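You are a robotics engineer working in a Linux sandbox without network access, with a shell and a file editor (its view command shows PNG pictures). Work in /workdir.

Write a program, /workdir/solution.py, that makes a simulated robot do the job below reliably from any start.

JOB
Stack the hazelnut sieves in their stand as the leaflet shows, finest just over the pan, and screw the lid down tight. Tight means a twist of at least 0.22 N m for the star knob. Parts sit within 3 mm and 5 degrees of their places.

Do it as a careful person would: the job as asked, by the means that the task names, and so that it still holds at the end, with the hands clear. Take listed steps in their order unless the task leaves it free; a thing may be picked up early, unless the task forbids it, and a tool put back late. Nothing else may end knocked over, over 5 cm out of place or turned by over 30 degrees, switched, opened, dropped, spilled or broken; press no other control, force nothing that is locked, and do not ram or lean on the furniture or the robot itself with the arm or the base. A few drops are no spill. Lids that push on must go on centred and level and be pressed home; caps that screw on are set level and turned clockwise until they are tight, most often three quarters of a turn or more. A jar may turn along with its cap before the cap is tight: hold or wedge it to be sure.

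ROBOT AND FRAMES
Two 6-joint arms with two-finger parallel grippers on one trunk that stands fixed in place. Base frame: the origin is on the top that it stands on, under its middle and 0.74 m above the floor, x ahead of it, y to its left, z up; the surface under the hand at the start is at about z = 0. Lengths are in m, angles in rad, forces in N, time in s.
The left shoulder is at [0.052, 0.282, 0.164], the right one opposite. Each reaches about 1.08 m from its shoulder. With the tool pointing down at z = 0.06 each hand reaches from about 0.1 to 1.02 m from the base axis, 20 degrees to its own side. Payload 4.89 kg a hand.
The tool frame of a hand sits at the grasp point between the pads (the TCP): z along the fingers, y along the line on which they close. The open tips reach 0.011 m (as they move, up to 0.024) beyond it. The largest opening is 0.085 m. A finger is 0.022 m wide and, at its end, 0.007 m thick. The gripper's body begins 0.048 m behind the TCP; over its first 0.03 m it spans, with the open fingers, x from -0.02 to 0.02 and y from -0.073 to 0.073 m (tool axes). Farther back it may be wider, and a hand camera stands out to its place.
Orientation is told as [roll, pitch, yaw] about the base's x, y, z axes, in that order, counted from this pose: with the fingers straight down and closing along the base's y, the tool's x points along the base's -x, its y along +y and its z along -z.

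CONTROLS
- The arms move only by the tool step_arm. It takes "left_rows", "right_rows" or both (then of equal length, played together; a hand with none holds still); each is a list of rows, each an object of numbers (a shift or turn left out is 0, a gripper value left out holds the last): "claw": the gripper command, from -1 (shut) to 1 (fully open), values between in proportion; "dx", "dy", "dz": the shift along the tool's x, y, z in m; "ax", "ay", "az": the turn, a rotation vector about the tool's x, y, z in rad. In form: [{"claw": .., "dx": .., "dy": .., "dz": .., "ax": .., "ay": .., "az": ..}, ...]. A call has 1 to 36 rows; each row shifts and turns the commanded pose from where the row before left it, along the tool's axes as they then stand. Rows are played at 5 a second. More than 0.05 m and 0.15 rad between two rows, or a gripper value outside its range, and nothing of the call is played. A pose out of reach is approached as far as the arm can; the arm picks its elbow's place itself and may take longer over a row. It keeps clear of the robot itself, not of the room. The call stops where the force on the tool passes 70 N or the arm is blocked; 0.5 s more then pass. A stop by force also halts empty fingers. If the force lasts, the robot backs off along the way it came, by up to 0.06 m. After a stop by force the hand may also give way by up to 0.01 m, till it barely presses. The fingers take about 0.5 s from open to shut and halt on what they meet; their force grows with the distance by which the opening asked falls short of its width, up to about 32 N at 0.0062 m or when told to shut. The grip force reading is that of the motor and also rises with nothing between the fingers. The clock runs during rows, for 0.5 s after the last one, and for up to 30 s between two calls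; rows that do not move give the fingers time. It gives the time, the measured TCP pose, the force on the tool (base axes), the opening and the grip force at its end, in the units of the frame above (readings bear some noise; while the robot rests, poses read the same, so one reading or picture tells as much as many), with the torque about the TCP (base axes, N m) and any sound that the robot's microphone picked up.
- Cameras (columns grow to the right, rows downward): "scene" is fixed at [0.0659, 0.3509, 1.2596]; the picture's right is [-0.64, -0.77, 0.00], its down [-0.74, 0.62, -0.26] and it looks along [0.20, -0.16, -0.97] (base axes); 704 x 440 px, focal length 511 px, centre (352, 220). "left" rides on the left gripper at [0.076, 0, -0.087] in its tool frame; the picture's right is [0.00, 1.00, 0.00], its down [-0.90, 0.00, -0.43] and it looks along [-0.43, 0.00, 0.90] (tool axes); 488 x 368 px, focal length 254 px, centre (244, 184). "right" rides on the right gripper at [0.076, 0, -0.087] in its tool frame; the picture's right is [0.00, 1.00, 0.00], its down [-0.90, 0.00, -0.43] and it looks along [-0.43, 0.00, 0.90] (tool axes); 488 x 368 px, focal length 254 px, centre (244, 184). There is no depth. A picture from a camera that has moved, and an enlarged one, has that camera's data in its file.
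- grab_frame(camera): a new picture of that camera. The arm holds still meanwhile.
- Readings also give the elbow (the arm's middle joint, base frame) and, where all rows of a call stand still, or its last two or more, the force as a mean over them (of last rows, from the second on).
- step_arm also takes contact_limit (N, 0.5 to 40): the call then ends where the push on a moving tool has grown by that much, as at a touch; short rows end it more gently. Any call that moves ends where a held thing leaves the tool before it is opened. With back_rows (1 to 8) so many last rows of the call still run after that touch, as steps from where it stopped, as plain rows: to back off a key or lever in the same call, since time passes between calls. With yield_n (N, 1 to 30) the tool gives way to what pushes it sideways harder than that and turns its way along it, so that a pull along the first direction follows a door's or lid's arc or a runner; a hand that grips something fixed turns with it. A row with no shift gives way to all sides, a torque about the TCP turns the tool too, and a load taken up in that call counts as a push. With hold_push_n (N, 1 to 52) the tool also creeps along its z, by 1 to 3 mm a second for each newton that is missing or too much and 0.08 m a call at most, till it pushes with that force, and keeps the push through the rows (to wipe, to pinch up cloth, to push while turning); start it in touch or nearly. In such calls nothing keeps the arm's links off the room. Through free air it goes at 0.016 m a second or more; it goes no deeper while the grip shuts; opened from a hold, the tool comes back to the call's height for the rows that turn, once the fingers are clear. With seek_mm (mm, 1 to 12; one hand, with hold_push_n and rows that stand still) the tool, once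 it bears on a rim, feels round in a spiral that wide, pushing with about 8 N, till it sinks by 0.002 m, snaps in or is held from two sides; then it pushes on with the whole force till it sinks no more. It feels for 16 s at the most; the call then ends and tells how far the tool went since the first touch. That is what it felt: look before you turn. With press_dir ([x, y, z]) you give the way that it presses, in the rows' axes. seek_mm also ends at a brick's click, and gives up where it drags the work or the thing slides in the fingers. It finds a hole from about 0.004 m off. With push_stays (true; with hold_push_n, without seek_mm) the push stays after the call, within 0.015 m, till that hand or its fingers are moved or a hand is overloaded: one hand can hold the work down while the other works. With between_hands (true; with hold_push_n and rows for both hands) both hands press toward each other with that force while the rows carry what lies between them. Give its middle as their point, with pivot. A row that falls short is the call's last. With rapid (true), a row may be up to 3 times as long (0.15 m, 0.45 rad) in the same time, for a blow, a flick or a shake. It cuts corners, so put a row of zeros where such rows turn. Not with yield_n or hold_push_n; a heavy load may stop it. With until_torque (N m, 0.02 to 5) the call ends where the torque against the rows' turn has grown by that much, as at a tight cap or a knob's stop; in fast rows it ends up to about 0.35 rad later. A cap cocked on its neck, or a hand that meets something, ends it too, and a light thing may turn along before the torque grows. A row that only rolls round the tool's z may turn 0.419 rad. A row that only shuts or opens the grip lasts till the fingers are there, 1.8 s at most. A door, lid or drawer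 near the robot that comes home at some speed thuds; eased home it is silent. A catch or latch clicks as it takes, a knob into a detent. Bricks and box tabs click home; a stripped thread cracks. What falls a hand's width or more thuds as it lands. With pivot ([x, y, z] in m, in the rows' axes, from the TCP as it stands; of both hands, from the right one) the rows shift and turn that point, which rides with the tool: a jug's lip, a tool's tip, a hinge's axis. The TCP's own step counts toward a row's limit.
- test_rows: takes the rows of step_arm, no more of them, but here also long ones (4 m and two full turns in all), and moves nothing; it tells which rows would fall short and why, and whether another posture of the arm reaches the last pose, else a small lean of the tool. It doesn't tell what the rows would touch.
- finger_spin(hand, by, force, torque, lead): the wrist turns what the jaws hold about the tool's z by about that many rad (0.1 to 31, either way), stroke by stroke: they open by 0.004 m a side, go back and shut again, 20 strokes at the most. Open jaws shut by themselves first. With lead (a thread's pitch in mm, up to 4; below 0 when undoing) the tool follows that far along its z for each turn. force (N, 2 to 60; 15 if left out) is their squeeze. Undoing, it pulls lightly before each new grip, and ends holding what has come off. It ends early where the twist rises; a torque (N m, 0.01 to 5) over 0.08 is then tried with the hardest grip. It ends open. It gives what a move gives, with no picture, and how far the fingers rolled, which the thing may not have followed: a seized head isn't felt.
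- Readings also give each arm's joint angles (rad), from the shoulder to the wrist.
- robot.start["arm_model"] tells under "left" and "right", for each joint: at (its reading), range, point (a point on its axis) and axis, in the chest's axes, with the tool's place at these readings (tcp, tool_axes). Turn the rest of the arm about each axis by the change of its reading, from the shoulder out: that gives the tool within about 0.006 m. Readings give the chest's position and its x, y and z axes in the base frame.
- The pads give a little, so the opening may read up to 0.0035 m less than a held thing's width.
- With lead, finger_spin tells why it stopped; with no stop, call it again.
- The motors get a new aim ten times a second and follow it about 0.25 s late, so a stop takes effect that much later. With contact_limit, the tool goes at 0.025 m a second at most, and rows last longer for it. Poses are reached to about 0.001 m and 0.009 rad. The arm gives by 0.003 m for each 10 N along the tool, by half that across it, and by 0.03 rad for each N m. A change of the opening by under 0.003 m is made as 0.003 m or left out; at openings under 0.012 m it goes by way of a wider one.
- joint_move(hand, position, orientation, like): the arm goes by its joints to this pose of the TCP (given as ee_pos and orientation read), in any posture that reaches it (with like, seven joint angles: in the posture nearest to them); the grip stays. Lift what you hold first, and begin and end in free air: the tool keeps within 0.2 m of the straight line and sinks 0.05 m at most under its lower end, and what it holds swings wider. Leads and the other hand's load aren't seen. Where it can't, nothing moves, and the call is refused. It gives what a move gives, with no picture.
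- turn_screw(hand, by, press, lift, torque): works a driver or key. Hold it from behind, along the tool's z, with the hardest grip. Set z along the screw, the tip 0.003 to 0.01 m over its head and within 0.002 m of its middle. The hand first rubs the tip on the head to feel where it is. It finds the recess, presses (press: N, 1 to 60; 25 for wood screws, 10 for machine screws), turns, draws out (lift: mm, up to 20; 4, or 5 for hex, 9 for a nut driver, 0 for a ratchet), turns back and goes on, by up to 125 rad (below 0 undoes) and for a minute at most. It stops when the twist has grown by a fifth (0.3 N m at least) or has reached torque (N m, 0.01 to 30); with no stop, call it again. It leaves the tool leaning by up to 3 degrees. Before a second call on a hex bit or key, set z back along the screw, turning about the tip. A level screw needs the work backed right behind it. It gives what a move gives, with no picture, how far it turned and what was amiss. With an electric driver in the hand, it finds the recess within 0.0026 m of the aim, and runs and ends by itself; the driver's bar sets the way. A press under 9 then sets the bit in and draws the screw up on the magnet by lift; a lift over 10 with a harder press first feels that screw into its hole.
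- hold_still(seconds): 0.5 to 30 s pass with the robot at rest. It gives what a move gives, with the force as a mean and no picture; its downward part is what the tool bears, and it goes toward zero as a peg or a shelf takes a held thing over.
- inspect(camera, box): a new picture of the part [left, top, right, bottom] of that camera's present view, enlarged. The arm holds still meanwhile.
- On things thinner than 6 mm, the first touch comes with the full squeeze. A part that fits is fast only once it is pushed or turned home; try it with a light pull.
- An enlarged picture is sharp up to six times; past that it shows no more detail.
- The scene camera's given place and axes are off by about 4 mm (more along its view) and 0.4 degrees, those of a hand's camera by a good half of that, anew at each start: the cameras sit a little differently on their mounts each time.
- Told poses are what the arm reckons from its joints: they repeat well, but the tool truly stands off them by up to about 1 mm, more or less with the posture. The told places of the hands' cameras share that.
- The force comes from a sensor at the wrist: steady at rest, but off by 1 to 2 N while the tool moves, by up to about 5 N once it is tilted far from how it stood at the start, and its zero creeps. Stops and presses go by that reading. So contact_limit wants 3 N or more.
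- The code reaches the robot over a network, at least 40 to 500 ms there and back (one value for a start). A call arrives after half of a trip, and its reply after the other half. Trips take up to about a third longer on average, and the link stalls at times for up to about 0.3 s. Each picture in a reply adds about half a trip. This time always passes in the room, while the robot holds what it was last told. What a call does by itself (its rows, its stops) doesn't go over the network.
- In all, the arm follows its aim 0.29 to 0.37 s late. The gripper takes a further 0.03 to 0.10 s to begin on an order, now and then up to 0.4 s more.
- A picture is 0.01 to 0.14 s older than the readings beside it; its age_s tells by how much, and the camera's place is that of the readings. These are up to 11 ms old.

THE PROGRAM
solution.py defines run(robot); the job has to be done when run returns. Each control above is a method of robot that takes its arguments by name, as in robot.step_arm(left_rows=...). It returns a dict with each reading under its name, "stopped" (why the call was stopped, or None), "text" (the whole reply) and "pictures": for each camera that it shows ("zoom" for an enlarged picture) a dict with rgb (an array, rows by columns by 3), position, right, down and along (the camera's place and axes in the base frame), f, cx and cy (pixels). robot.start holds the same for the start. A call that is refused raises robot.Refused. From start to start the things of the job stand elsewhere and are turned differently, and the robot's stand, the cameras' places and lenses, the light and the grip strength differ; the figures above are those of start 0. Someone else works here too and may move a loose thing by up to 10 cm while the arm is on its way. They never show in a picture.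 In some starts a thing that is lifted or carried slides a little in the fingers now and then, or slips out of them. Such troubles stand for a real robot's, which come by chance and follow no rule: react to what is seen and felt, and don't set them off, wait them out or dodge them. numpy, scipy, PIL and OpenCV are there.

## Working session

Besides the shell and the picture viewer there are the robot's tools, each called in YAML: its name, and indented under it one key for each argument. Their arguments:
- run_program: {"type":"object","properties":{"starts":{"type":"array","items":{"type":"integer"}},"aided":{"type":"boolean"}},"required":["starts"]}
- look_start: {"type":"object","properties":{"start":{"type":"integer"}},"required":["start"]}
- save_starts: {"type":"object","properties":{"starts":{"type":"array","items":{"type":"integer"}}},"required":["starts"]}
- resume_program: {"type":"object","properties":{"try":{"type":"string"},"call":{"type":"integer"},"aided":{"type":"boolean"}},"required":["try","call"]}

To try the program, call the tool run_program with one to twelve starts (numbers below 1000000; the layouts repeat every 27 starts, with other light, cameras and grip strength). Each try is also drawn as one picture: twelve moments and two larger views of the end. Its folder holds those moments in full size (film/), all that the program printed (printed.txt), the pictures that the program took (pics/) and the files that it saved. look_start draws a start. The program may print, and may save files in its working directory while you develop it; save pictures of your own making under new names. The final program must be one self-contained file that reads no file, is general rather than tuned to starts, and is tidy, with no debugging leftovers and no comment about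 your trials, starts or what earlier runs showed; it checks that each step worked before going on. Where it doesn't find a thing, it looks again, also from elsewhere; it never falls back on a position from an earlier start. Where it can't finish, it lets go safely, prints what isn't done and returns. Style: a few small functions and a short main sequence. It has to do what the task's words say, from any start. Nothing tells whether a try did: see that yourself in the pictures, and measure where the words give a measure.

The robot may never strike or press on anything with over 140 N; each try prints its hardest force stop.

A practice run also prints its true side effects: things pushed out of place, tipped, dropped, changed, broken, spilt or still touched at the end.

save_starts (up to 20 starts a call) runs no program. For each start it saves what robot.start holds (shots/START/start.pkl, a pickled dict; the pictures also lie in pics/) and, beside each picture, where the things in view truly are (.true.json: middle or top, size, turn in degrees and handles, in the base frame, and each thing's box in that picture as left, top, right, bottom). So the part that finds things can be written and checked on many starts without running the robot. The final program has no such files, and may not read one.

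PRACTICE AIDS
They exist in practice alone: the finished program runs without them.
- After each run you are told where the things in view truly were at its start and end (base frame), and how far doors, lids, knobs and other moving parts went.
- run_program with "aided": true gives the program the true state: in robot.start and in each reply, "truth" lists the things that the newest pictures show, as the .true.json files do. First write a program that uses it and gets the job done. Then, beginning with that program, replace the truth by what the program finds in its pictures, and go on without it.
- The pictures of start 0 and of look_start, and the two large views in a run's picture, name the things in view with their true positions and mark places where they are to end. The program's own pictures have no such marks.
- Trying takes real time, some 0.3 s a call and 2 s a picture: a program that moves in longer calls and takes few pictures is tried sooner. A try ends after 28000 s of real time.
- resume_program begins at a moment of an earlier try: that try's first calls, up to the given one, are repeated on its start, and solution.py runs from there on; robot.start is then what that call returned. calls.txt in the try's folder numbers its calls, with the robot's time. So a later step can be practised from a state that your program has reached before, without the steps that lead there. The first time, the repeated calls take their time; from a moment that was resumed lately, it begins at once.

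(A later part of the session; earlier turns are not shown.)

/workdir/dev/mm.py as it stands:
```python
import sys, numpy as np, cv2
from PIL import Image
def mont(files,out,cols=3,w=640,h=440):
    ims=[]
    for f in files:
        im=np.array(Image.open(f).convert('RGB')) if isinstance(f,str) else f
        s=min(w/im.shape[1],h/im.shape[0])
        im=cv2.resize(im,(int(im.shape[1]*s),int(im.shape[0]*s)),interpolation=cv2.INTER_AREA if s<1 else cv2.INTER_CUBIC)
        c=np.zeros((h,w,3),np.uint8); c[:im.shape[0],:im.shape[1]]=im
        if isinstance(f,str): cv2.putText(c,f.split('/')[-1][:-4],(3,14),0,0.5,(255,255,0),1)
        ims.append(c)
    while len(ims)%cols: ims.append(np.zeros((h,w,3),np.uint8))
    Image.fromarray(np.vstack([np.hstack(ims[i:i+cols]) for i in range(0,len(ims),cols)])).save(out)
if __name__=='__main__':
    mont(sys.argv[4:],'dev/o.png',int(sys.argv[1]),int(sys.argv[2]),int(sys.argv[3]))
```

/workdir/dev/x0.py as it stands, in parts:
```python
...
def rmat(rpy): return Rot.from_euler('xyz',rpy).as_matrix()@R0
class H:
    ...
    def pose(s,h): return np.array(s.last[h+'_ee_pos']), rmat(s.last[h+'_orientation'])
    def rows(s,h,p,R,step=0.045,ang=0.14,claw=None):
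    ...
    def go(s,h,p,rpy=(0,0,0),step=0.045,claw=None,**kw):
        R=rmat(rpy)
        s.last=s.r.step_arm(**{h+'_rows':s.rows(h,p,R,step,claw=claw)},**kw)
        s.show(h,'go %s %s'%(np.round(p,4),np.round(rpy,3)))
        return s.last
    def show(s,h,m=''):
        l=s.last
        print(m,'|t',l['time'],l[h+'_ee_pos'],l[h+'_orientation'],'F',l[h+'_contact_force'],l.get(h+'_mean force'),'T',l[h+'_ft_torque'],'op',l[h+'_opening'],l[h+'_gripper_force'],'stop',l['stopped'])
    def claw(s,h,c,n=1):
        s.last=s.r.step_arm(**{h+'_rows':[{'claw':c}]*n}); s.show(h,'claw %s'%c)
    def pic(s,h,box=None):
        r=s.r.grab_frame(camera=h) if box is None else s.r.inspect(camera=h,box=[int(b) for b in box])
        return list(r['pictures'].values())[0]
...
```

View /workdir/dev/o.png

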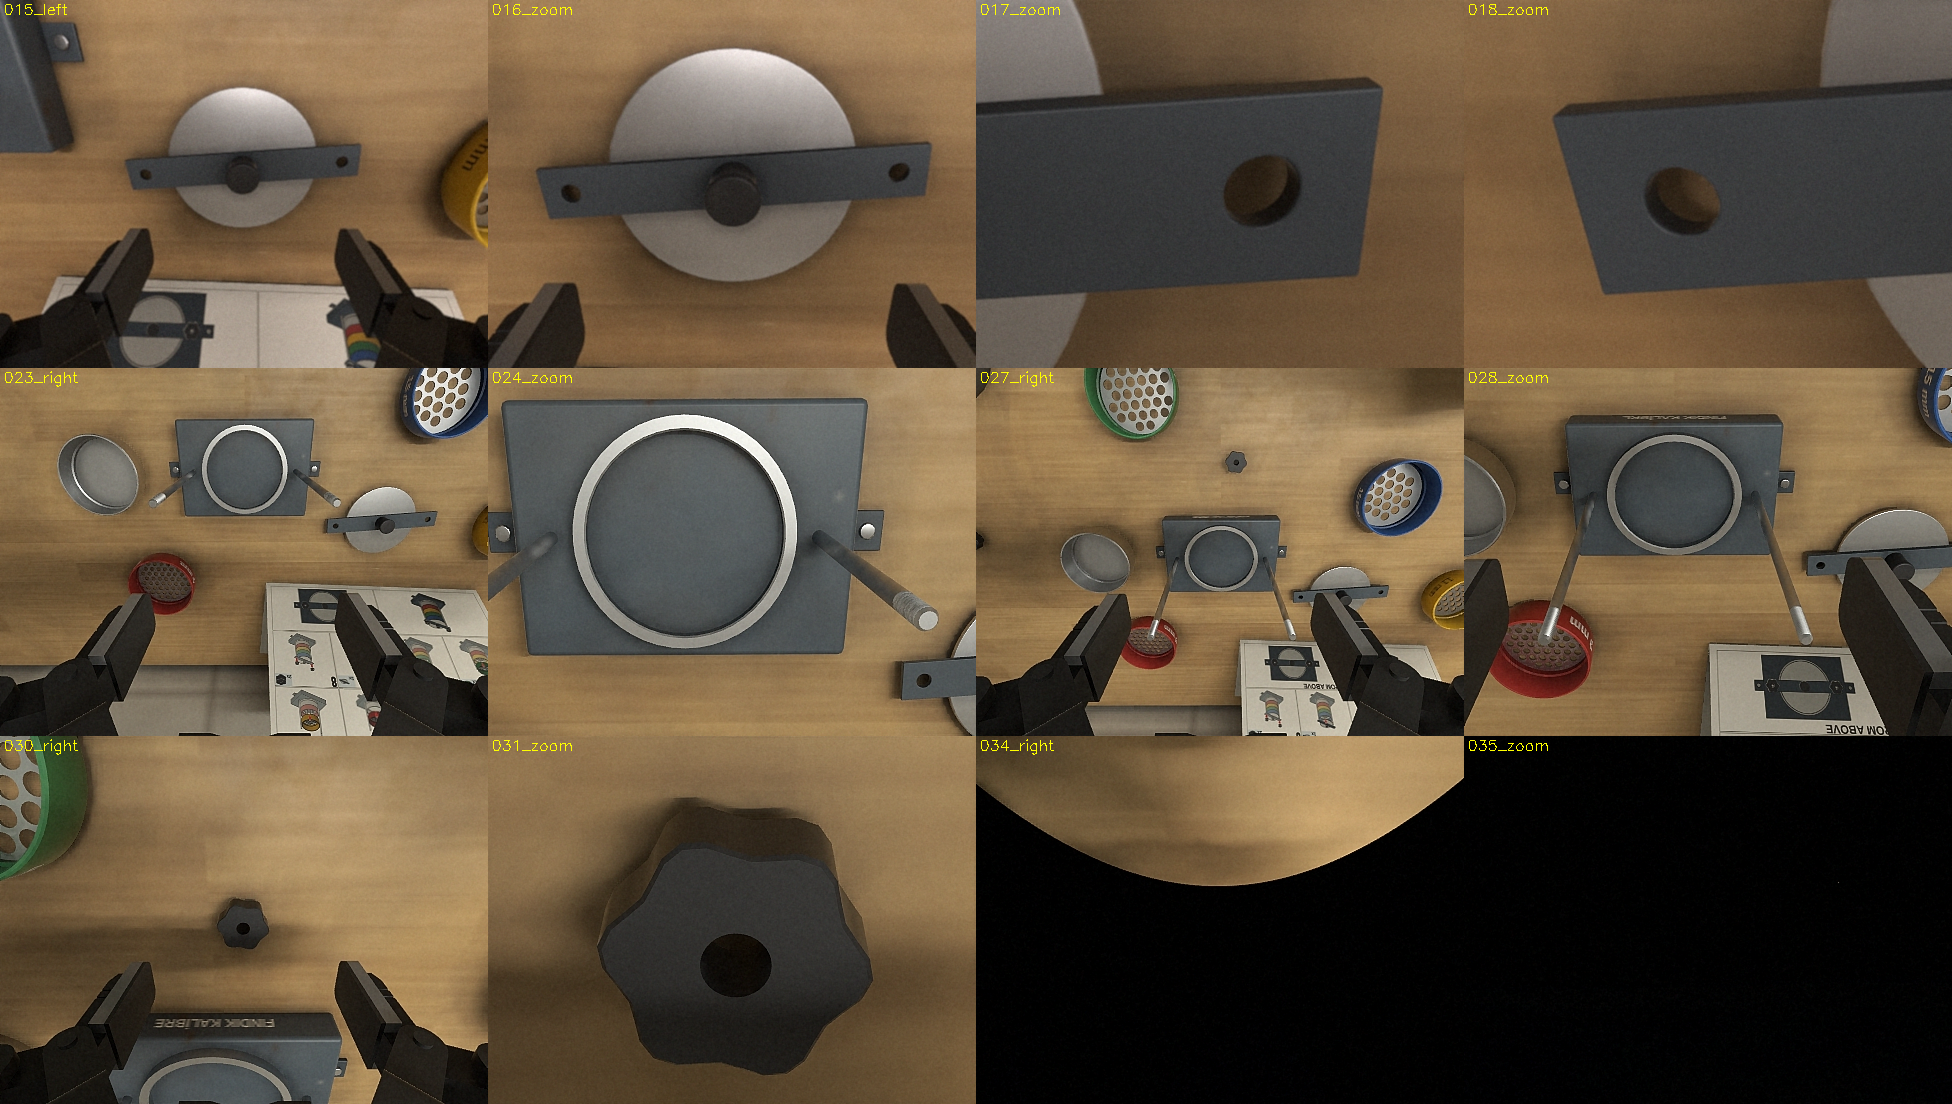

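```bash
cd /workdir; cat > dev/u.py <<'E'
import json, numpy as np, cv2
from PIL import Image
def load(f):
    f=f[:-4] if f.endswith('.png') else f
    c=json.load(open(f+'.json'))
    for k in ('position','right','down','along'): c[k]=np.array(c[k])
    c['rgb']=np.array(Image.open(f+'.png').convert('RGB')); return c
def ray(c,u,v):
    d=c['along']+c['right']*(u-c['cx'])/c['f']+c['down']*(v-c['cy'])/c['f']; return d/np.linalg.norm(d)
def onz(c,u,v,z):
    d=ray(c,u,v); return c['position']+d*(z-c['position'][2])/d[2]
def tri(obs):
    A=np.zeros((3,3));b=np.zeros(3)
    for c,u,v in obs:
        d=ray(c,u,v);M=np.eye(3)-np.outer(d,d);A+=M;b+=M@c['position']
    return np.linalg.solve(A,b)
def proj(c,P):
    d=np.asarray(P,float)-c['position']
    return np.stack([c['cx']+c['f']*(d@c['right'])/(d@c['along']),c['cy']+c['f']*(d@c['down'])/(d@c['along'])],-1)
def ortho(c,x,y,z,half,res):
    n=int(2*half/res); g=(np.arange(n)-n/2+.5)*res
    X,Y=np.meshgrid(x-g,y-g,indexing='ij')
    uv=proj(c,np.stack([X,Y,np.full_like(X,z)],-1)).astype(np.float32)-0.5
    return cv2.remap(c['rgb'],uv[...,0],uv[...,1],cv2.INTER_LINEAR)
def save(im,f='dev/o.png'): Image.fromarray(im).save(f)
E
cat > dev/t.py <<'E'
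from u import *
P='runs/005_start1/pics/'
a,b,z1,z2=load(P+'023_right'),load(P+'027_right'),load(P+'024_zoom'),load(P+'028_zoom')
t1=tri([(z1,927-488,620-368),(z2,1806-1464,639-368)]);print('tip',t1)
t2=tri([(a,153,503-368),(z2,1546-1464,636-368)]);print('tip',t2,np.linalg.norm(t1-t2))
print('ring near',tri([(z1,686-488,414-368),(z2,1674-1464,435-368)]))
print('ring far',tri([(z1,686-488,648-368),(z2,1674-1464,554-368)]))
print('corner',tri([(z1,866-488,400-368),(z2,1783-1464,423-368)]),tri([(z1,842-488,653-368),(z2,1768-1464,554-368)]),tri([(z1,502-488,400-368),(z2,1565-1464,423-368)]),tri([(z1,528-488,654-368),(z2,1578-1464,554-368)]))
for u in (573,586,784,797): print(onz(z1,u-488,531-368,0.036))
l=load(P+'016_zoom')
for z in (0.012,0.016,0.02):
  h1,h2=onz(l,571-488,193,z),onz(l,899-488,172,z);print(z,h1,h2,np.linalg.norm(h1-h2), np.linalg.norm(onz(l,543-488,193,z)-onz(l,929-488,170,z)),np.linalg.norm(onz(l,610-488,165,z)-onz(l,855-488,150,z)))
l=load(P+'017_zoom');print('hole',np.linalg.norm(onz(l,1224-976,192,.016)-onz(l,1301-976,188,.016)),'bar w',np.linalg.norm(onz(l,1381-976,88,.016)-onz(l,1359-976,274,.016)))
print('rod',np.linalg.norm(onz(z1,916-488,620-368,t1[2])-onz(z1,938-488,620-368,t1[2])))
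k=load(P+'031_zoom');print('knob',np.linalg.norm(onz(k,598-488,945-736,.02)-onz(k,872-488,975-736,.02)),np.linalg.norm(onz(k,700-488,965-736,.02)-onz(k,771-488,965-736,.02)),onz(k,736-488,965-736,.02))
E
PYTHONPATH=dev python3 dev/t.py
```

```text
Traceback (most recent call last):
  File "/workdir/dev/t.py", line 1, in <module>
    from u import *
  File "/workdir/dev/u.py", line 1, in <module>
    import json, numpy as np, cv2
ModuleNotFoundError: No module named 'cv2'
```

```bash
cd /workdir; echo $PYTHONPATH; python3 dev/t.py
```

```text
tip [0.37934531 0.04911057 0.22498158]
tip [ 0.37987881 -0.10677962  0.22226959] 0.1559146904172272
ring near [ 0.31626043 -0.02818225  0.04299951]
ring far [ 0.44465998 -0.02785896  0.03992072]
corner [0.30913795 0.06981368 0.03068069] [0.45026748 0.06980889 0.03187085] [ 0.30933228 -0.12717682  0.03028633] [ 0.45182657 -0.12764331  0.0293031 ]
[ 0.37634693 -0.09302953  0.036     ]
[ 0.37634175 -0.08555281  0.036     ]
[0.37626276 0.02837865 0.036     ]
[0.37625757 0.03586262 0.036     ]
0.012 [0.47576405 0.12465239 0.012     ] [0.46426909 0.28632921 0.012     ] 0.16208493443283303 0.19047532663093408 0.11783753528967078
0.016 [0.47404111 0.12630309 0.016     ] [0.46278231 0.28465835 0.016     ] 0.15875499227704806 0.1865621201259329 0.11541663060986247
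0.02 [0.47231817 0.12795379 0.02      ] [0.46129553 0.28298748 0.02      ] 0.1554250501212631 0.1826489136209317 0.11299572593005412
hole 0.010046476668968945 bar w 0.025938859218434255
rod 0.007090010704088603
knob 0.034124395197976616 0.008792608647872608 [ 0.21958776 -0.00563565  0.02      ]
```

```bash
cd /workdir; cat dev/x0.py > solution.py; cat >> solution.py <<'E'
def run(robot):
    h=H(robot); s='right'
    h.go('left',[0.4,0.45,0.4],[0,0,0])
    T=[0.386-0.059,-0.251,0.1]
    h.go(s,[T[0],T[1],0.3],[0,0,np.pi/2])
    for i in range(3):
        h.last=robot.step_arm(right_rows=[{'dz':0.0}]); h.show(s,'zero')
    for i in range(3):
        h.go(s,[T[0],T[1],0.3],[0,0,np.pi/2])
    h.last=robot.hold_still(seconds=1); h.show(s,'still')
    for i in range(4):
        h.last=robot.step_arm(right_rows=[{'dx':0.0003}]); h.show(s,'dx .3')
    for i in range(4):
        h.last=robot.step_arm(right_rows=[{'dx':-0.0003}]); h.show(s,'dx -.3')
    for i in range(3):
        h.last=robot.step_arm(right_rows=[{'az':0.003}]); h.show(s,'az .003')
    for i in range(3):
        h.go(s,T,[0,0,np.pi/2],claw=-0.3)
    h.pic(s)
    T[2]=0.036
    h.go(s,T,[0,0,np.pi/2],contact_limit=5)
    h.go(s,T,[0,0,np.pi/2],contact_limit=5)
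    h.pic(s)
    h.claw(s,-1)
    h.pic(s)
    h.last=robot.hold_still(seconds=1); h.show(s,'still')
    h.go(s,[T[0],T[1],0.1],[0,0,np.pi/2])
    h.last=robot.hold_still(seconds=1); h.show(s,'still')
    h.pic(s);print(robot.grab_frame(camera='scene')['truth'][0])
    h.pic('scene',[340,150,420,230])
    h.go(s,[T[0],T[1],0.3],[0,0,np.pi/2])
    S=[0.3797-0.059,-0.0286]
    h.go(s,S+[0.3],[0,0,np.pi/2])
    h.pic(s)
    h.go(s,S+[0.09],[0,0,np.pi/2],step=0.02)
    h.go(s,S+[0.09],[0,0,np.pi/2],step=0.02)
    h.pic(s);h.pic('scene');h.pic('scene',[300,100,460,290])
    h.go(s,S+[0.06],[0,0,np.pi/2],step=0.003,contact_limit=5)
    h.last=robot.hold_still(seconds=1); h.show(s,'still')
    h.pic(s)
    h.claw(s,-0.5)
    h.go(s,S+[0.3],[0,0,np.pi/2])
    h.pic(s)
E
```

```text
(no output)
```

run_program:
  starts: [1]
  aided: true

```text
start 1: the program ran to its end; ended at 60 s after 49 calls; force stops 0; side effects: none; picture: runs/006_start1/film.png
truly, at the start (base frame, m): sieve pan middle [0.386, -0.251, 0.02], turned 176.0 degrees; red sieve middle [0.587, -0.186, 0.02], turned -32.0 degrees; yellow sieve middle [0.476, 0.435, 0.02], turned 87.0 degrees; green sieve middle [0.124, -0.149, 0.02], turned -24.0 degrees; blue sieve middle [0.275, 0.253, 0.02], turned 127.0 degrees; sieve lid middle [0.468, 0.205, 0.019], turned -86.0 degrees; star knob middle [0.35, -0.477, 0.01], turned 150.0 degrees; star knob middle [0.219, -0.006, 0.01], turned 22.0 degrees; leaflet middle [0.7, 0.217, 0.133], turned -93.0 degrees
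truly, at the end (base frame, m): sieve pan middle [0.38, -0.03, 0.05], turned 176.0 degrees; red sieve middle [0.587, -0.186, 0.02], turned -32.0 degrees; yellow sieve middle [0.476, 0.435, 0.02], turned 87.0 degrees; green sieve middle [0.124, -0.149, 0.02], turned -24.0 degrees; blue sieve middle [0.275, 0.253, 0.02], turned 127.0 degrees; sieve lid middle [0.468, 0.205, 0.019], turned -86.0 degrees; star knob middle [0.35, -0.477, 0.01], turned 150.0 degrees; star knob middle [0.219, -0.006, 0.01], turned 22.0 degrees
 None T [-0.01, -0.04, 0.02] op 0.0292 0.1 stop None
go [ 0.327 -0.251  0.036] [0.    0.    1.571] |t 34.9 [0.3272, -0.2507, 0.0359] [-0.002, -0.005, 1.566] F [0.2, -0.1, 0.0] None T [0.02, 0.01, 0.03] op 0.0292 0.0 stop None
claw -1 |t 36.5 [0.3271, -0.2507, 0.036] [-0.002, -0.005, 1.567] F [0.4, -0.3, 0.2] [-0.06, -0.23, 0.35] T [-0.04, -0.01, 0.06] op 0.0049 40.6 stop None
still |t 38.4 [0.3271, -0.2507, 0.036] [-0.002, -0.005, 1.567] F [0.1, 0.0, 0.1] [-0.09, -0.37, 0.5] T [0.01, -0.03, 0.06] op 0.0049 39.9 stop None
go [ 0.327 -0.251  0.1  ] [0.    0.    1.571] |t 39.7 [0.3268, -0.2513, 0.0993] [0.003, 0.004, 1.566] F [0.0, -0.1, -1.8] None T [0.02, 0.06, 0.0] op 0.0049 40.4 stop None
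still |t 41.4 [0.327, -0.2512, 0.0996] [0.003, 0.004, 1.566] F [0.1, -0.1, -1.6] [0.02, -0.07, -1.72] T [0.01, 0.08, 0.0] op 0.0049 40.2 stop None
{'name': 'sieve pan', 'centre': [0.385, -0.252, 0.083], 'size': [0.121, 0.121, 0.04], 'yaw': 176.0, 'tilt': 1, 'foot_top_z': [0.062, 0.104]}
go [ 0.327 -0.251  0.3  ] [0.    0.    1.571] |t 44.2 [0.3276, -0.2511, 0.2997] [0.002, -0.007, 1.574] F [0.0, -0.2, -1.8] None T [0.03, 0.07, 0.01] op 0.0049 40.1 stop None
go [ 0.3207 -0.0286  0.3   ] [0.    0.    1.571] |t 46.1 [0.3195, -0.0286, 0.2993] [0.002, 0.002, 1.574] F [0.3, -0.2, -1.4] None T [0.04, 0.09, 0.02] op 0.0049 40.6 stop None
go [ 0.3207 -0.0286  0.09  ] [0.    0.    1.571] |t 49.5 [0.321, -0.0297, 0.0904] [-0.002, 0.002, 1.566] F [0.0, 0.2, -1.6] None T [-0.05, 0.06, 0.01] op 0.0049 40.8 stop None
go [ 0.3207 -0.0286  0.09  ] [0.    0.    1.571] |t 50.6 [0.3206, -0.0285, 0.0896] [0.002, 0.002, 1.574] F [0.0, -0.1, -1.5] None T [0.01, 0.06, 0.03] op 0.0049 39.9 stop None
go [ 0.3207 -0.0286  0.06  ] [0.    0.    1.571] |t 54.3 [0.3216, -0.0291, 0.0661] [0.0, 0.002, 1.574] F [0.3, -0.5, -1.2] None T [-0.04, 0.04, -0.02] op 0.0049 40.7 stop stopped in row 10 (right hand): the force on the tool changed by as much as was asked; the commanded pose now lies on the row's line, as far along as the tool got
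still |t 56.0 [0.3216, -0.0291, 0.0662] [0.0, 0.003, 1.574] F [0.5, -0.6, -1.6] [0.47, -0.56, -1.44] T [-0.03, 0.06, -0.02] op 0.0049 40.2 stop None
claw -0.5 |t 57.5 [0.3208, -0.0289, 0.0663] [0.0, 0.003, 1.574] F [-0.1, -0.1, 0.1] [0.06, -0.17, -0.22] T [0.01, -0.04, 0.02] op 0.0208 0.0 stop None
go [ 0.3207 -0.0286  0.3   ] [0.    0.    1.571] |t 59.6 [0.3205, -0.0294, 0.2996] [-0.004, -0.002, 1.566] F [-0.2, 0.1, 0.2] None T [-0.02, -0.04, 0.0] op 0.0208 0.0 stop None
```

```bash
cd /workdir; head -24 runs/006_start1/printed.txt | cut -c1-330; python3 dev/mm.py 4 488 368 $(ls runs/006_start1/pics/*.png | tail -n +4)
```

```text
go [0.4  0.45 0.4 ] [0 0 0] |t 2.4 [0.3994, 0.4499, 0.3991] [-0.005, 0.0, 0.0] F [-0.2, -0.2, -0.3] None T [0.04, -0.03, 0.0] op 0.0853 0.1 stop None
go [ 0.327 -0.251  0.3  ] [0.    0.    1.571] |t 5.7 [0.327, -0.2512, 0.2991] [0.0, 0.003, 1.567] F [0.3, 0.1, 0.0] None T [-0.01, 0.03, 0.03] op 0.0853 0.0 stop None
zero |t 6.8 [0.3271, -0.2513, 0.2992] [0.0, 0.003, 1.567] F [0.1, 0.1, 0.0] [0.23, 0.09, 0.07] T [-0.02, 0.0, 0.03] op 0.0853 0.0 stop None
zero |t 7.9 [0.327, -0.2512, 0.2992] [0.0, 0.003, 1.567] F [0.2, 0.1, 0.2] [0.22, 0.13, 0.06] T [-0.01, 0.02, 0.02] op 0.0853 0.0 stop None
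zero |t 9.0 [0.327, -0.2512, 0.2992] [0.0, 0.003, 1.567] F [0.3, 0.0, 0.1] [0.19, 0.12, 0.08] T [0.01, 0.02, 0.02] op 0.0853 0.2 stop None
go [ 0.327 -0.251  0.3  ] [0.    0.    1.571] |t 10.1 [0.3268, -0.2512, 0.3003] [0.002, -0.005, 1.576] F [0.2, 0.0, -0.1] None T [0.01, 0.0, 0.03] op 0.0853 0.0 stop None
go [ 0.327 -0.251  0.3  ] [0.    0.    1.571] |t 11.2 [0.3268, -0.2512, 0.3003] [0.0, 0.003, 1.566] F [0.3, -0.1, 0.0] None T [0.03, 0.01, 0.01] op 0.0853 0.0 stop None
go [ 0.327 -0.251  0.3  ] [0.    0.    1.571] |t 12.3 [0.3277, -0.2502, 0.3002] [0.0, 0.003, 1.576] F [-0.1, -0.4, -0.3] None T [0.05, -0.05, 0.01] op 0.0853 0.1 stop None
still |t 14.0 [0.3276, -0.2503, 0.3002] [0.0, 0.003, 1.576] F [-0.1, 0.0, -0.2] [-0.04, -0.02, -0.08] T [-0.01, -0.05, 0.01] op 0.0853 0.0 stop None
dx .3 |t 15.1 [0.3276, -0.2503, 0.3002] [0.0, 0.003, 1.575] F [0.0, -0.2, -0.1] None T [0.01, -0.04, 0.0] op 0.0853 0.0 stop None
dx .3 |t 16.1 [0.3276, -0.2516, 0.3002] [0.0, 0.003, 1.576] F [0.1, 0.2, 0.0] None T [-0.04, -0.02, 0.01] op 0.0853 0.0 stop None
dx .3 |t 17.2 [0.3276, -0.2516, 0.3002] [0.0, 0.003, 1.576] F [0.1, 0.3, 0.2] None T [-0.06, -0.01, 0.02] op 0.0853 0.1 stop None
dx .3 |t 18.3 [0.3277, -0.2516, 0.3002] [0.0, 0.003, 1.576] F [-0.1, 0.1, 0.0] None T [-0.03, -0.05, 0.02] op 0.0853 0.1 stop None
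dx -.3 |t 19.4 [0.3276, -0.2516, 0.3002] [0.0, 0.003, 1.576] F [0.0, 0.3, -0.2] None T [-0.05, -0.03, 0.02] op 0.0853 0.1 stop None
dx -.3 |t 20.5 [0.3277, -0.2516, 0.3002] [0.0, 0.003, 1.576] F [0.1, 0.3, -0.2] None T [-0.06, -0.02, 0.02] op 0.0853 0.1 stop None
dx -.3 |t 21.6 [0.3277, -0.2504, 0.3005] [0.0, 0.003, 1.575] F [0.3, 0.2, 0.0] None T [-0.02, 0.01, 0.02] op 0.0853 0.1 stop None
dx -.3 |t 22.7 [0.3277, -0.2504, 0.3005] [0.0, 0.003, 1.576] F [0.1, 0.0, 0.1] None T [-0.01, -0.01, 0.02] op 0.0853 0.0 stop None
az .003 |t 23.8 [0.3277, -0.2504, 0.3005] [0.0, 0.003, 1.576] F [0.2, 0.2, -0.2] None T [-0.04, 0.02, 0.02] op 0.0853 0.1 stop None
az .003 |t 24.9 [0.3277, -0.2504, 0.3004] [0.0, 0.004, 1.567] F [0.3, 0.1, -0.1] None T [0.0, 0.02, 0.01] op 0.0853 0.0 stop None
az .003 |t 26.0 [0.3277, -0.2504, 0.3004] [0.0, 0.004, 1.567] F [0.3, 0.0, -0.1] None T [0.01, 0.01, 0.02] op 0.0853 0.2 stop None
go [ 0.327 -0.251  0.1  ] [0.    0.    1.571] |t 27.9 [0.327, -0.2504, 0.0995] [-0.002, -0.005, 1.566] F [-0.3, -0.1, 0.1] None T [0.0, -0.05, 0.02] op 0.0292 0.0 stop None
go [ 0.327 -0.251  0.1  ] [0.    0.    1.571] |t 28.9 [0.327, -0.2505, 0.0993] [-0.004, -0.005, 1.576] F [-0.3, 0.0, 0.2] None T [-0.02, -0.06, 0.02] op 0.0292 0.2 stop None
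go [ 0.327 -0.251  0.1  ] [0.    0.    1.571] |t 30.0 [0.3273, -0.2514, 0.1004] [0.005, 0.005, 1.567] F [-0.5, -0.1, 0.2] None T [0.02, -0.1, 0.03] op 0.0297 0.0 stop None
go [ 0.327 -0.251  0.036] [0.    0.    1.571] |t 33.8 [0.327, -0.2507, 0.0366] [-0.003, 0.003, 1.576] F [-0.1, 0.0, 0.3] None T [-0.01, -0.04, 0.02] op 0.0292 0.1 stop None
```

View /workdir/dev/o.png

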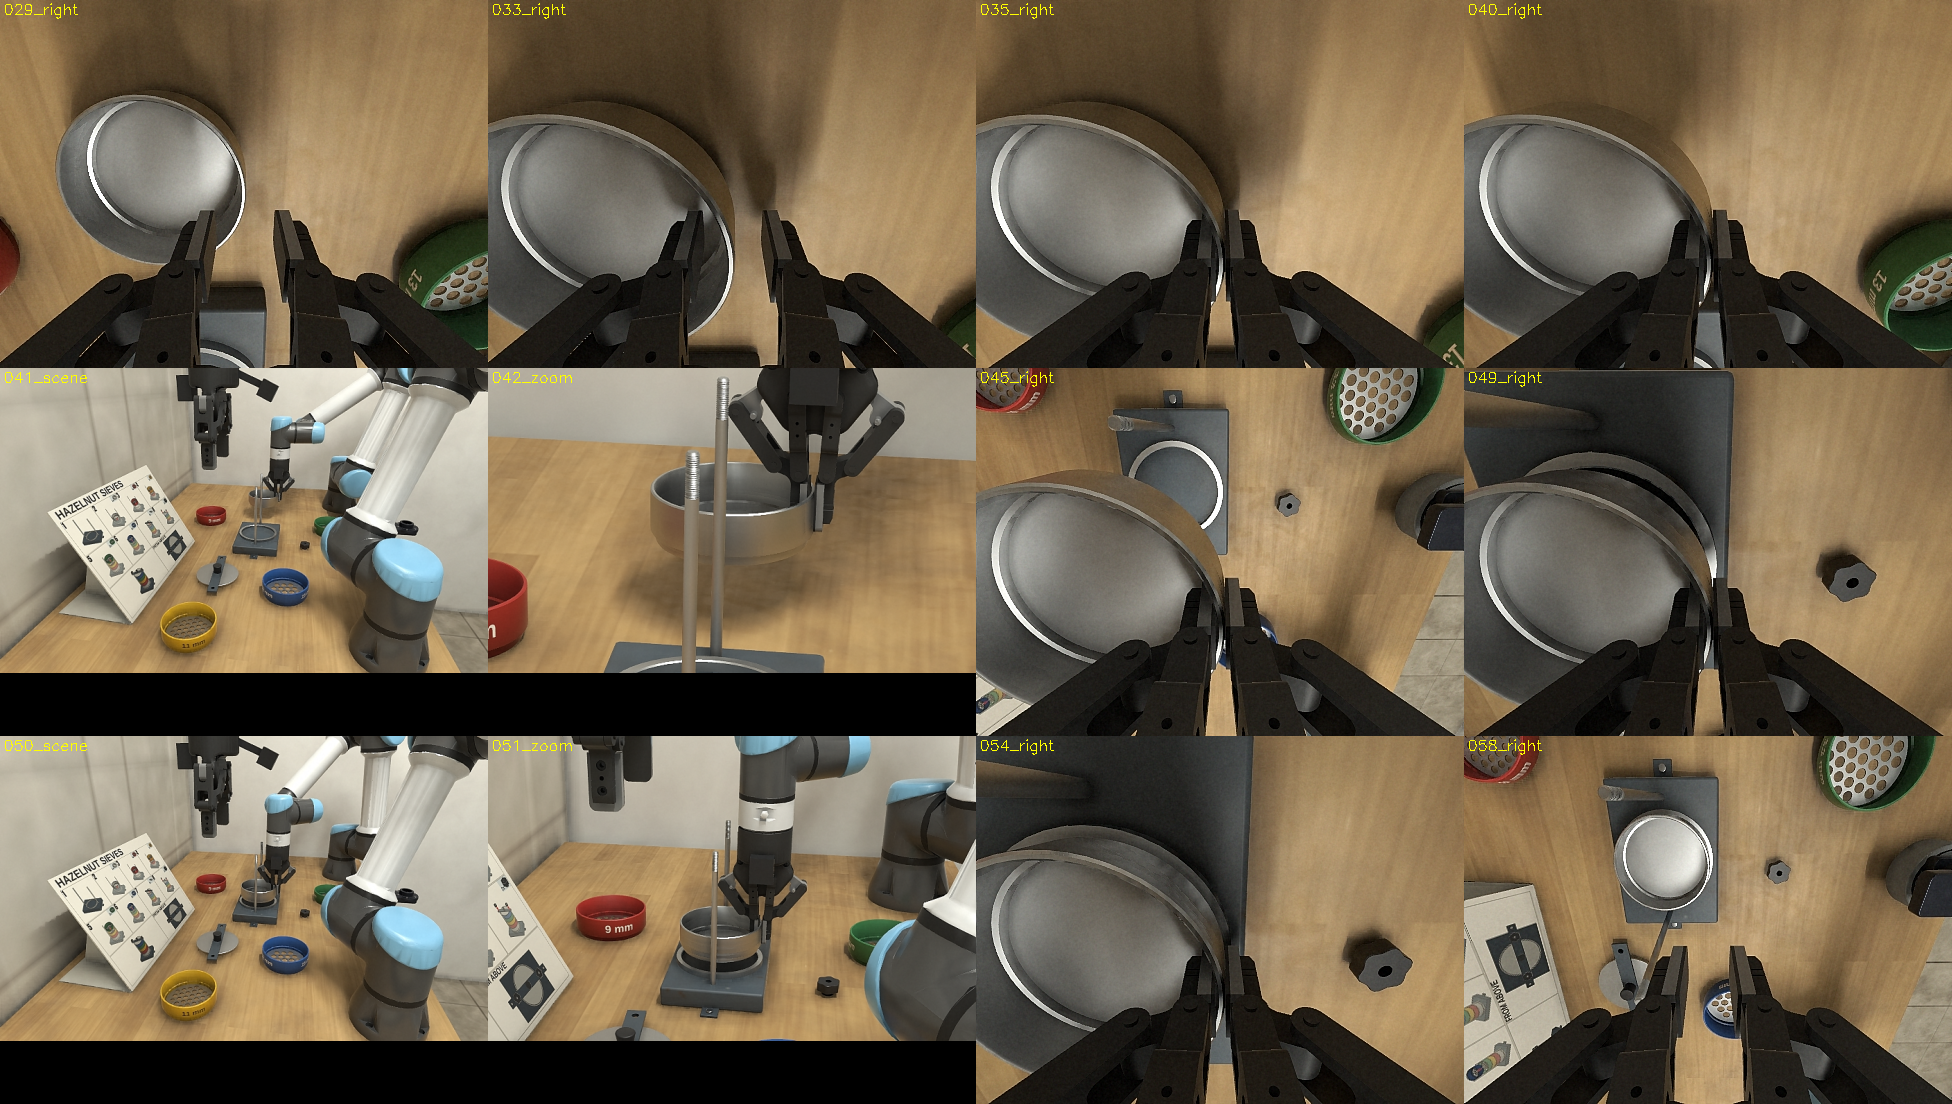

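```bash
cd /workdir; cat dev/x0.py > solution.py; cat >> solution.py <<'E'
def run(robot):
    h=H(robot); s='right'
    cmd=list(h.pose(s))
    h.pose=lambda s:(cmd[0].copy(),cmd[1].copy())
    def go(p,rpy=(0,0,0),step=0.045,tag='',**kw):
        R=rmat(rpy)
        h.last=robot.step_arm(right_rows=h.rows(s,p,R,step),**kw)
        cmd[0]=np.array(p,float);cmd[1]=R
        l=h.last
        print(tag,np.round(p,4),'err mm',np.round((np.array(l[s+'_ee_pos'])-p)*1000,1),'mrad',np.round((np.array(l[s+'_orientation'])-rpy)*1000),l[s+'_joint angles'],l['time'])
    rs=np.random.RandomState(0)
    P=np.array([0.38,-0.1,0.3])
    for i in range(8):
        go(P+rs.uniform(-.03,.03,3),(0,0,rs.uniform(-.3,.3)),tag='rnd');go(P,tag='back')
    for ax in range(3):
        for k in list(range(1,8))+list(range(6,-4,-1)):
            d=np.zeros(3);d[ax]=k*0.0003
            go(P+d,tag='ax%d'%ax)
        go(P)
    for k in list(range(1,8))+list(range(6,-4,-1)):
        go(P,(0,0,k*0.002),tag='yaw')
    go(P)
    for k in range(1,12):
        go(P-[0,0,k*0.002],tag='down')
E
```

```text
(no output)
```

run_program:
  starts: [1]

```text
start 1: the program ran to its end; ended at 111 s after 99 calls; force stops 0; side effects: none; picture: runs/007_start1/film.png
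truly, at the start (base frame, m): sieve pan middle [0.386, -0.251, 0.02], turned 176.0 degrees; red sieve middle [0.587, -0.186, 0.02], turned -32.0 degrees; yellow sieve middle [0.476, 0.435, 0.02], turned 87.0 degrees; green sieve middle [0.124, -0.149, 0.02], turned -24.0 degrees; blue sieve middle [0.275, 0.253, 0.02], turned 127.0 degrees; sieve lid middle [0.468, 0.205, 0.019], turned -86.0 degrees; star knob middle [0.35, -0.477, 0.01], turned 150.0 degrees; star knob middle [0.219, -0.006, 0.01], turned 22.0 degrees; leaflet middle [0.7, 0.217, 0.133], turned -93.0 degrees
truly, at the end (base frame, m): sieve pan middle [0.386, -0.251, 0.02], turned 176.0 degrees; red sieve middle [0.587, -0.186, 0.02], turned -32.0 degrees; yellow sieve middle [0.476, 0.435, 0.02], turned 87.0 degrees; green sieve middle [0.124, -0.149, 0.02], turned -24.0 degrees; blue sieve middle [0.275, 0.253, 0.02], turned 127.0 degrees; sieve lid middle [0.468, 0.205, 0.019], turned -86.0 degrees; star knob middle [0.35, -0.477, 0.01], turned 150.0 degrees; star knob middle [0.219, -0.006, 0.01], turned 22.0 degrees; leaflet middle [0.7, 0.217, 0.133], turned -93.0 degrees
mm [-0.2 -0.4  0. ] mrad [ 0.  2. -1.] [0.483, -0.136, 0.0, 1.817, 1.681, 1.569, 0.475] 89.5
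yaw [ 0.38 -0.1   0.3 ] err mm [-0.2 -0.4  0. ] mrad [0. 2. 1.] [0.483, -0.136, 0.0, 1.817, 1.681, 1.569, 0.475] 90.6
yaw [ 0.38 -0.1   0.3 ] err mm [-0.2 -0.4  0. ] mrad [0. 2. 3.] [0.483, -0.136, 0.0, 1.817, 1.681, 1.569, 0.475] 91.7
yaw [ 0.38 -0.1   0.3 ] err mm [-0.2 -0.4  0. ] mrad [0. 2. 5.] [0.483, -0.136, 0.0, 1.817, 1.681, 1.569, 0.475] 92.8
yaw [ 0.38 -0.1   0.3 ] err mm [-0.2 -0.4 -0.1] mrad [ 0.  2. -2.] [0.483, -0.136, 0.0, 1.817, 1.681, 1.569, 0.483] 93.9
yaw [ 0.38 -0.1   0.3 ] err mm [-0.2 -0.4  0. ] mrad [0. 2. 0.] [0.483, -0.136, 0.0, 1.817, 1.681, 1.569, 0.483] 95.0
yaw [ 0.38 -0.1   0.3 ] err mm [-0.2 -0.4  0. ] mrad [0. 2. 2.] [0.483, -0.136, 0.0, 1.817, 1.681, 1.569, 0.483] 96.1
yaw [ 0.38 -0.1   0.3 ] err mm [-0.2 -0.4  0. ] mrad [0. 2. 4.] [0.483, -0.136, 0.0, 1.817, 1.681, 1.569, 0.483] 97.2
yaw [ 0.38 -0.1   0.3 ] err mm [-0.2 -0.3 -0.1] mrad [ 0.  2. -1.] [0.483, -0.136, 0.0, 1.817, 1.681, 1.569, 0.49] 98.3
 [ 0.38 -0.1   0.3 ] err mm [-0.2 -0.3 -0.1] mrad [0. 1. 0.] [0.483, -0.136, 0.0, 1.817, 1.681, 1.569, 0.483] 99.3
down [ 0.38  -0.1    0.298] err mm [-0.2 -0.4 -0.4] mrad [0. 1. 0.] [0.483, -0.136, 0.0, 1.822, 1.686, 1.569, 0.483] 100.5
down [ 0.38  -0.1    0.296] err mm [-0.2 -0.5 -0.2] mrad [0. 1. 0.] [0.483, -0.136, 0.0, 1.826, 1.689, 1.569, 0.483] 101.5
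down [ 0.38  -0.1    0.294] err mm [-0.4 -0.5  0. ] mrad [0. 1. 0.] [0.483, -0.134, 0.0, 1.831, 1.695, 1.569, 0.483] 102.6
down [ 0.38  -0.1    0.292] err mm [-0.4 -0.3  0. ] mrad [0. 1. 0.] [0.483, -0.134, 0.0, 1.836, 1.7, 1.569, 0.483] 103.7
down [ 0.38 -0.1   0.29] err mm [-0.2 -0.4  0. ] mrad [0. 1. 0.] [0.483, -0.133, 0.0, 1.84, 1.707, 1.569, 0.483] 104.8
down [ 0.38  -0.1    0.288] err mm [-0.2 -0.5 -0.3] mrad [0. 1. 0.] [0.483, -0.133, 0.0, 1.845, 1.712, 1.569, 0.483] 105.9
down [ 0.38  -0.1    0.286] err mm [-0.3 -0.5 -0.3] mrad [0. 1. 0.] [0.483, -0.133, 0.0, 1.85, 1.717, 1.569, 0.483] 107.0
down [ 0.38  -0.1    0.284] err mm [-0.4 -0.3 -0.2] mrad [0. 1. 0.] [0.483, -0.131, 0.0, 1.854, 1.723, 1.569, 0.483] 108.1
down [ 0.38  -0.1    0.282] err mm [-0.3 -0.5  0.2] mrad [0. 1. 0.] [0.483, -0.131, 0.0, 1.857, 1.726, 1.569, 0.483] 109.2
down [ 0.38 -0.1   0.28] err mm [-0.3 -0.2  0.1] mrad [0. 1. 0.] [0.483, -0.129, 0.0, 1.862, 1.731, 1.569, 0.483] 110.3
down [ 0.38  -0.1    0.278] err mm [-0.3 -0.5  0. ] mrad [0. 1. 0.] [0.483, -0.129, 0.0, 1.868, 1.738, 1.569, 0.483] 111.4
```

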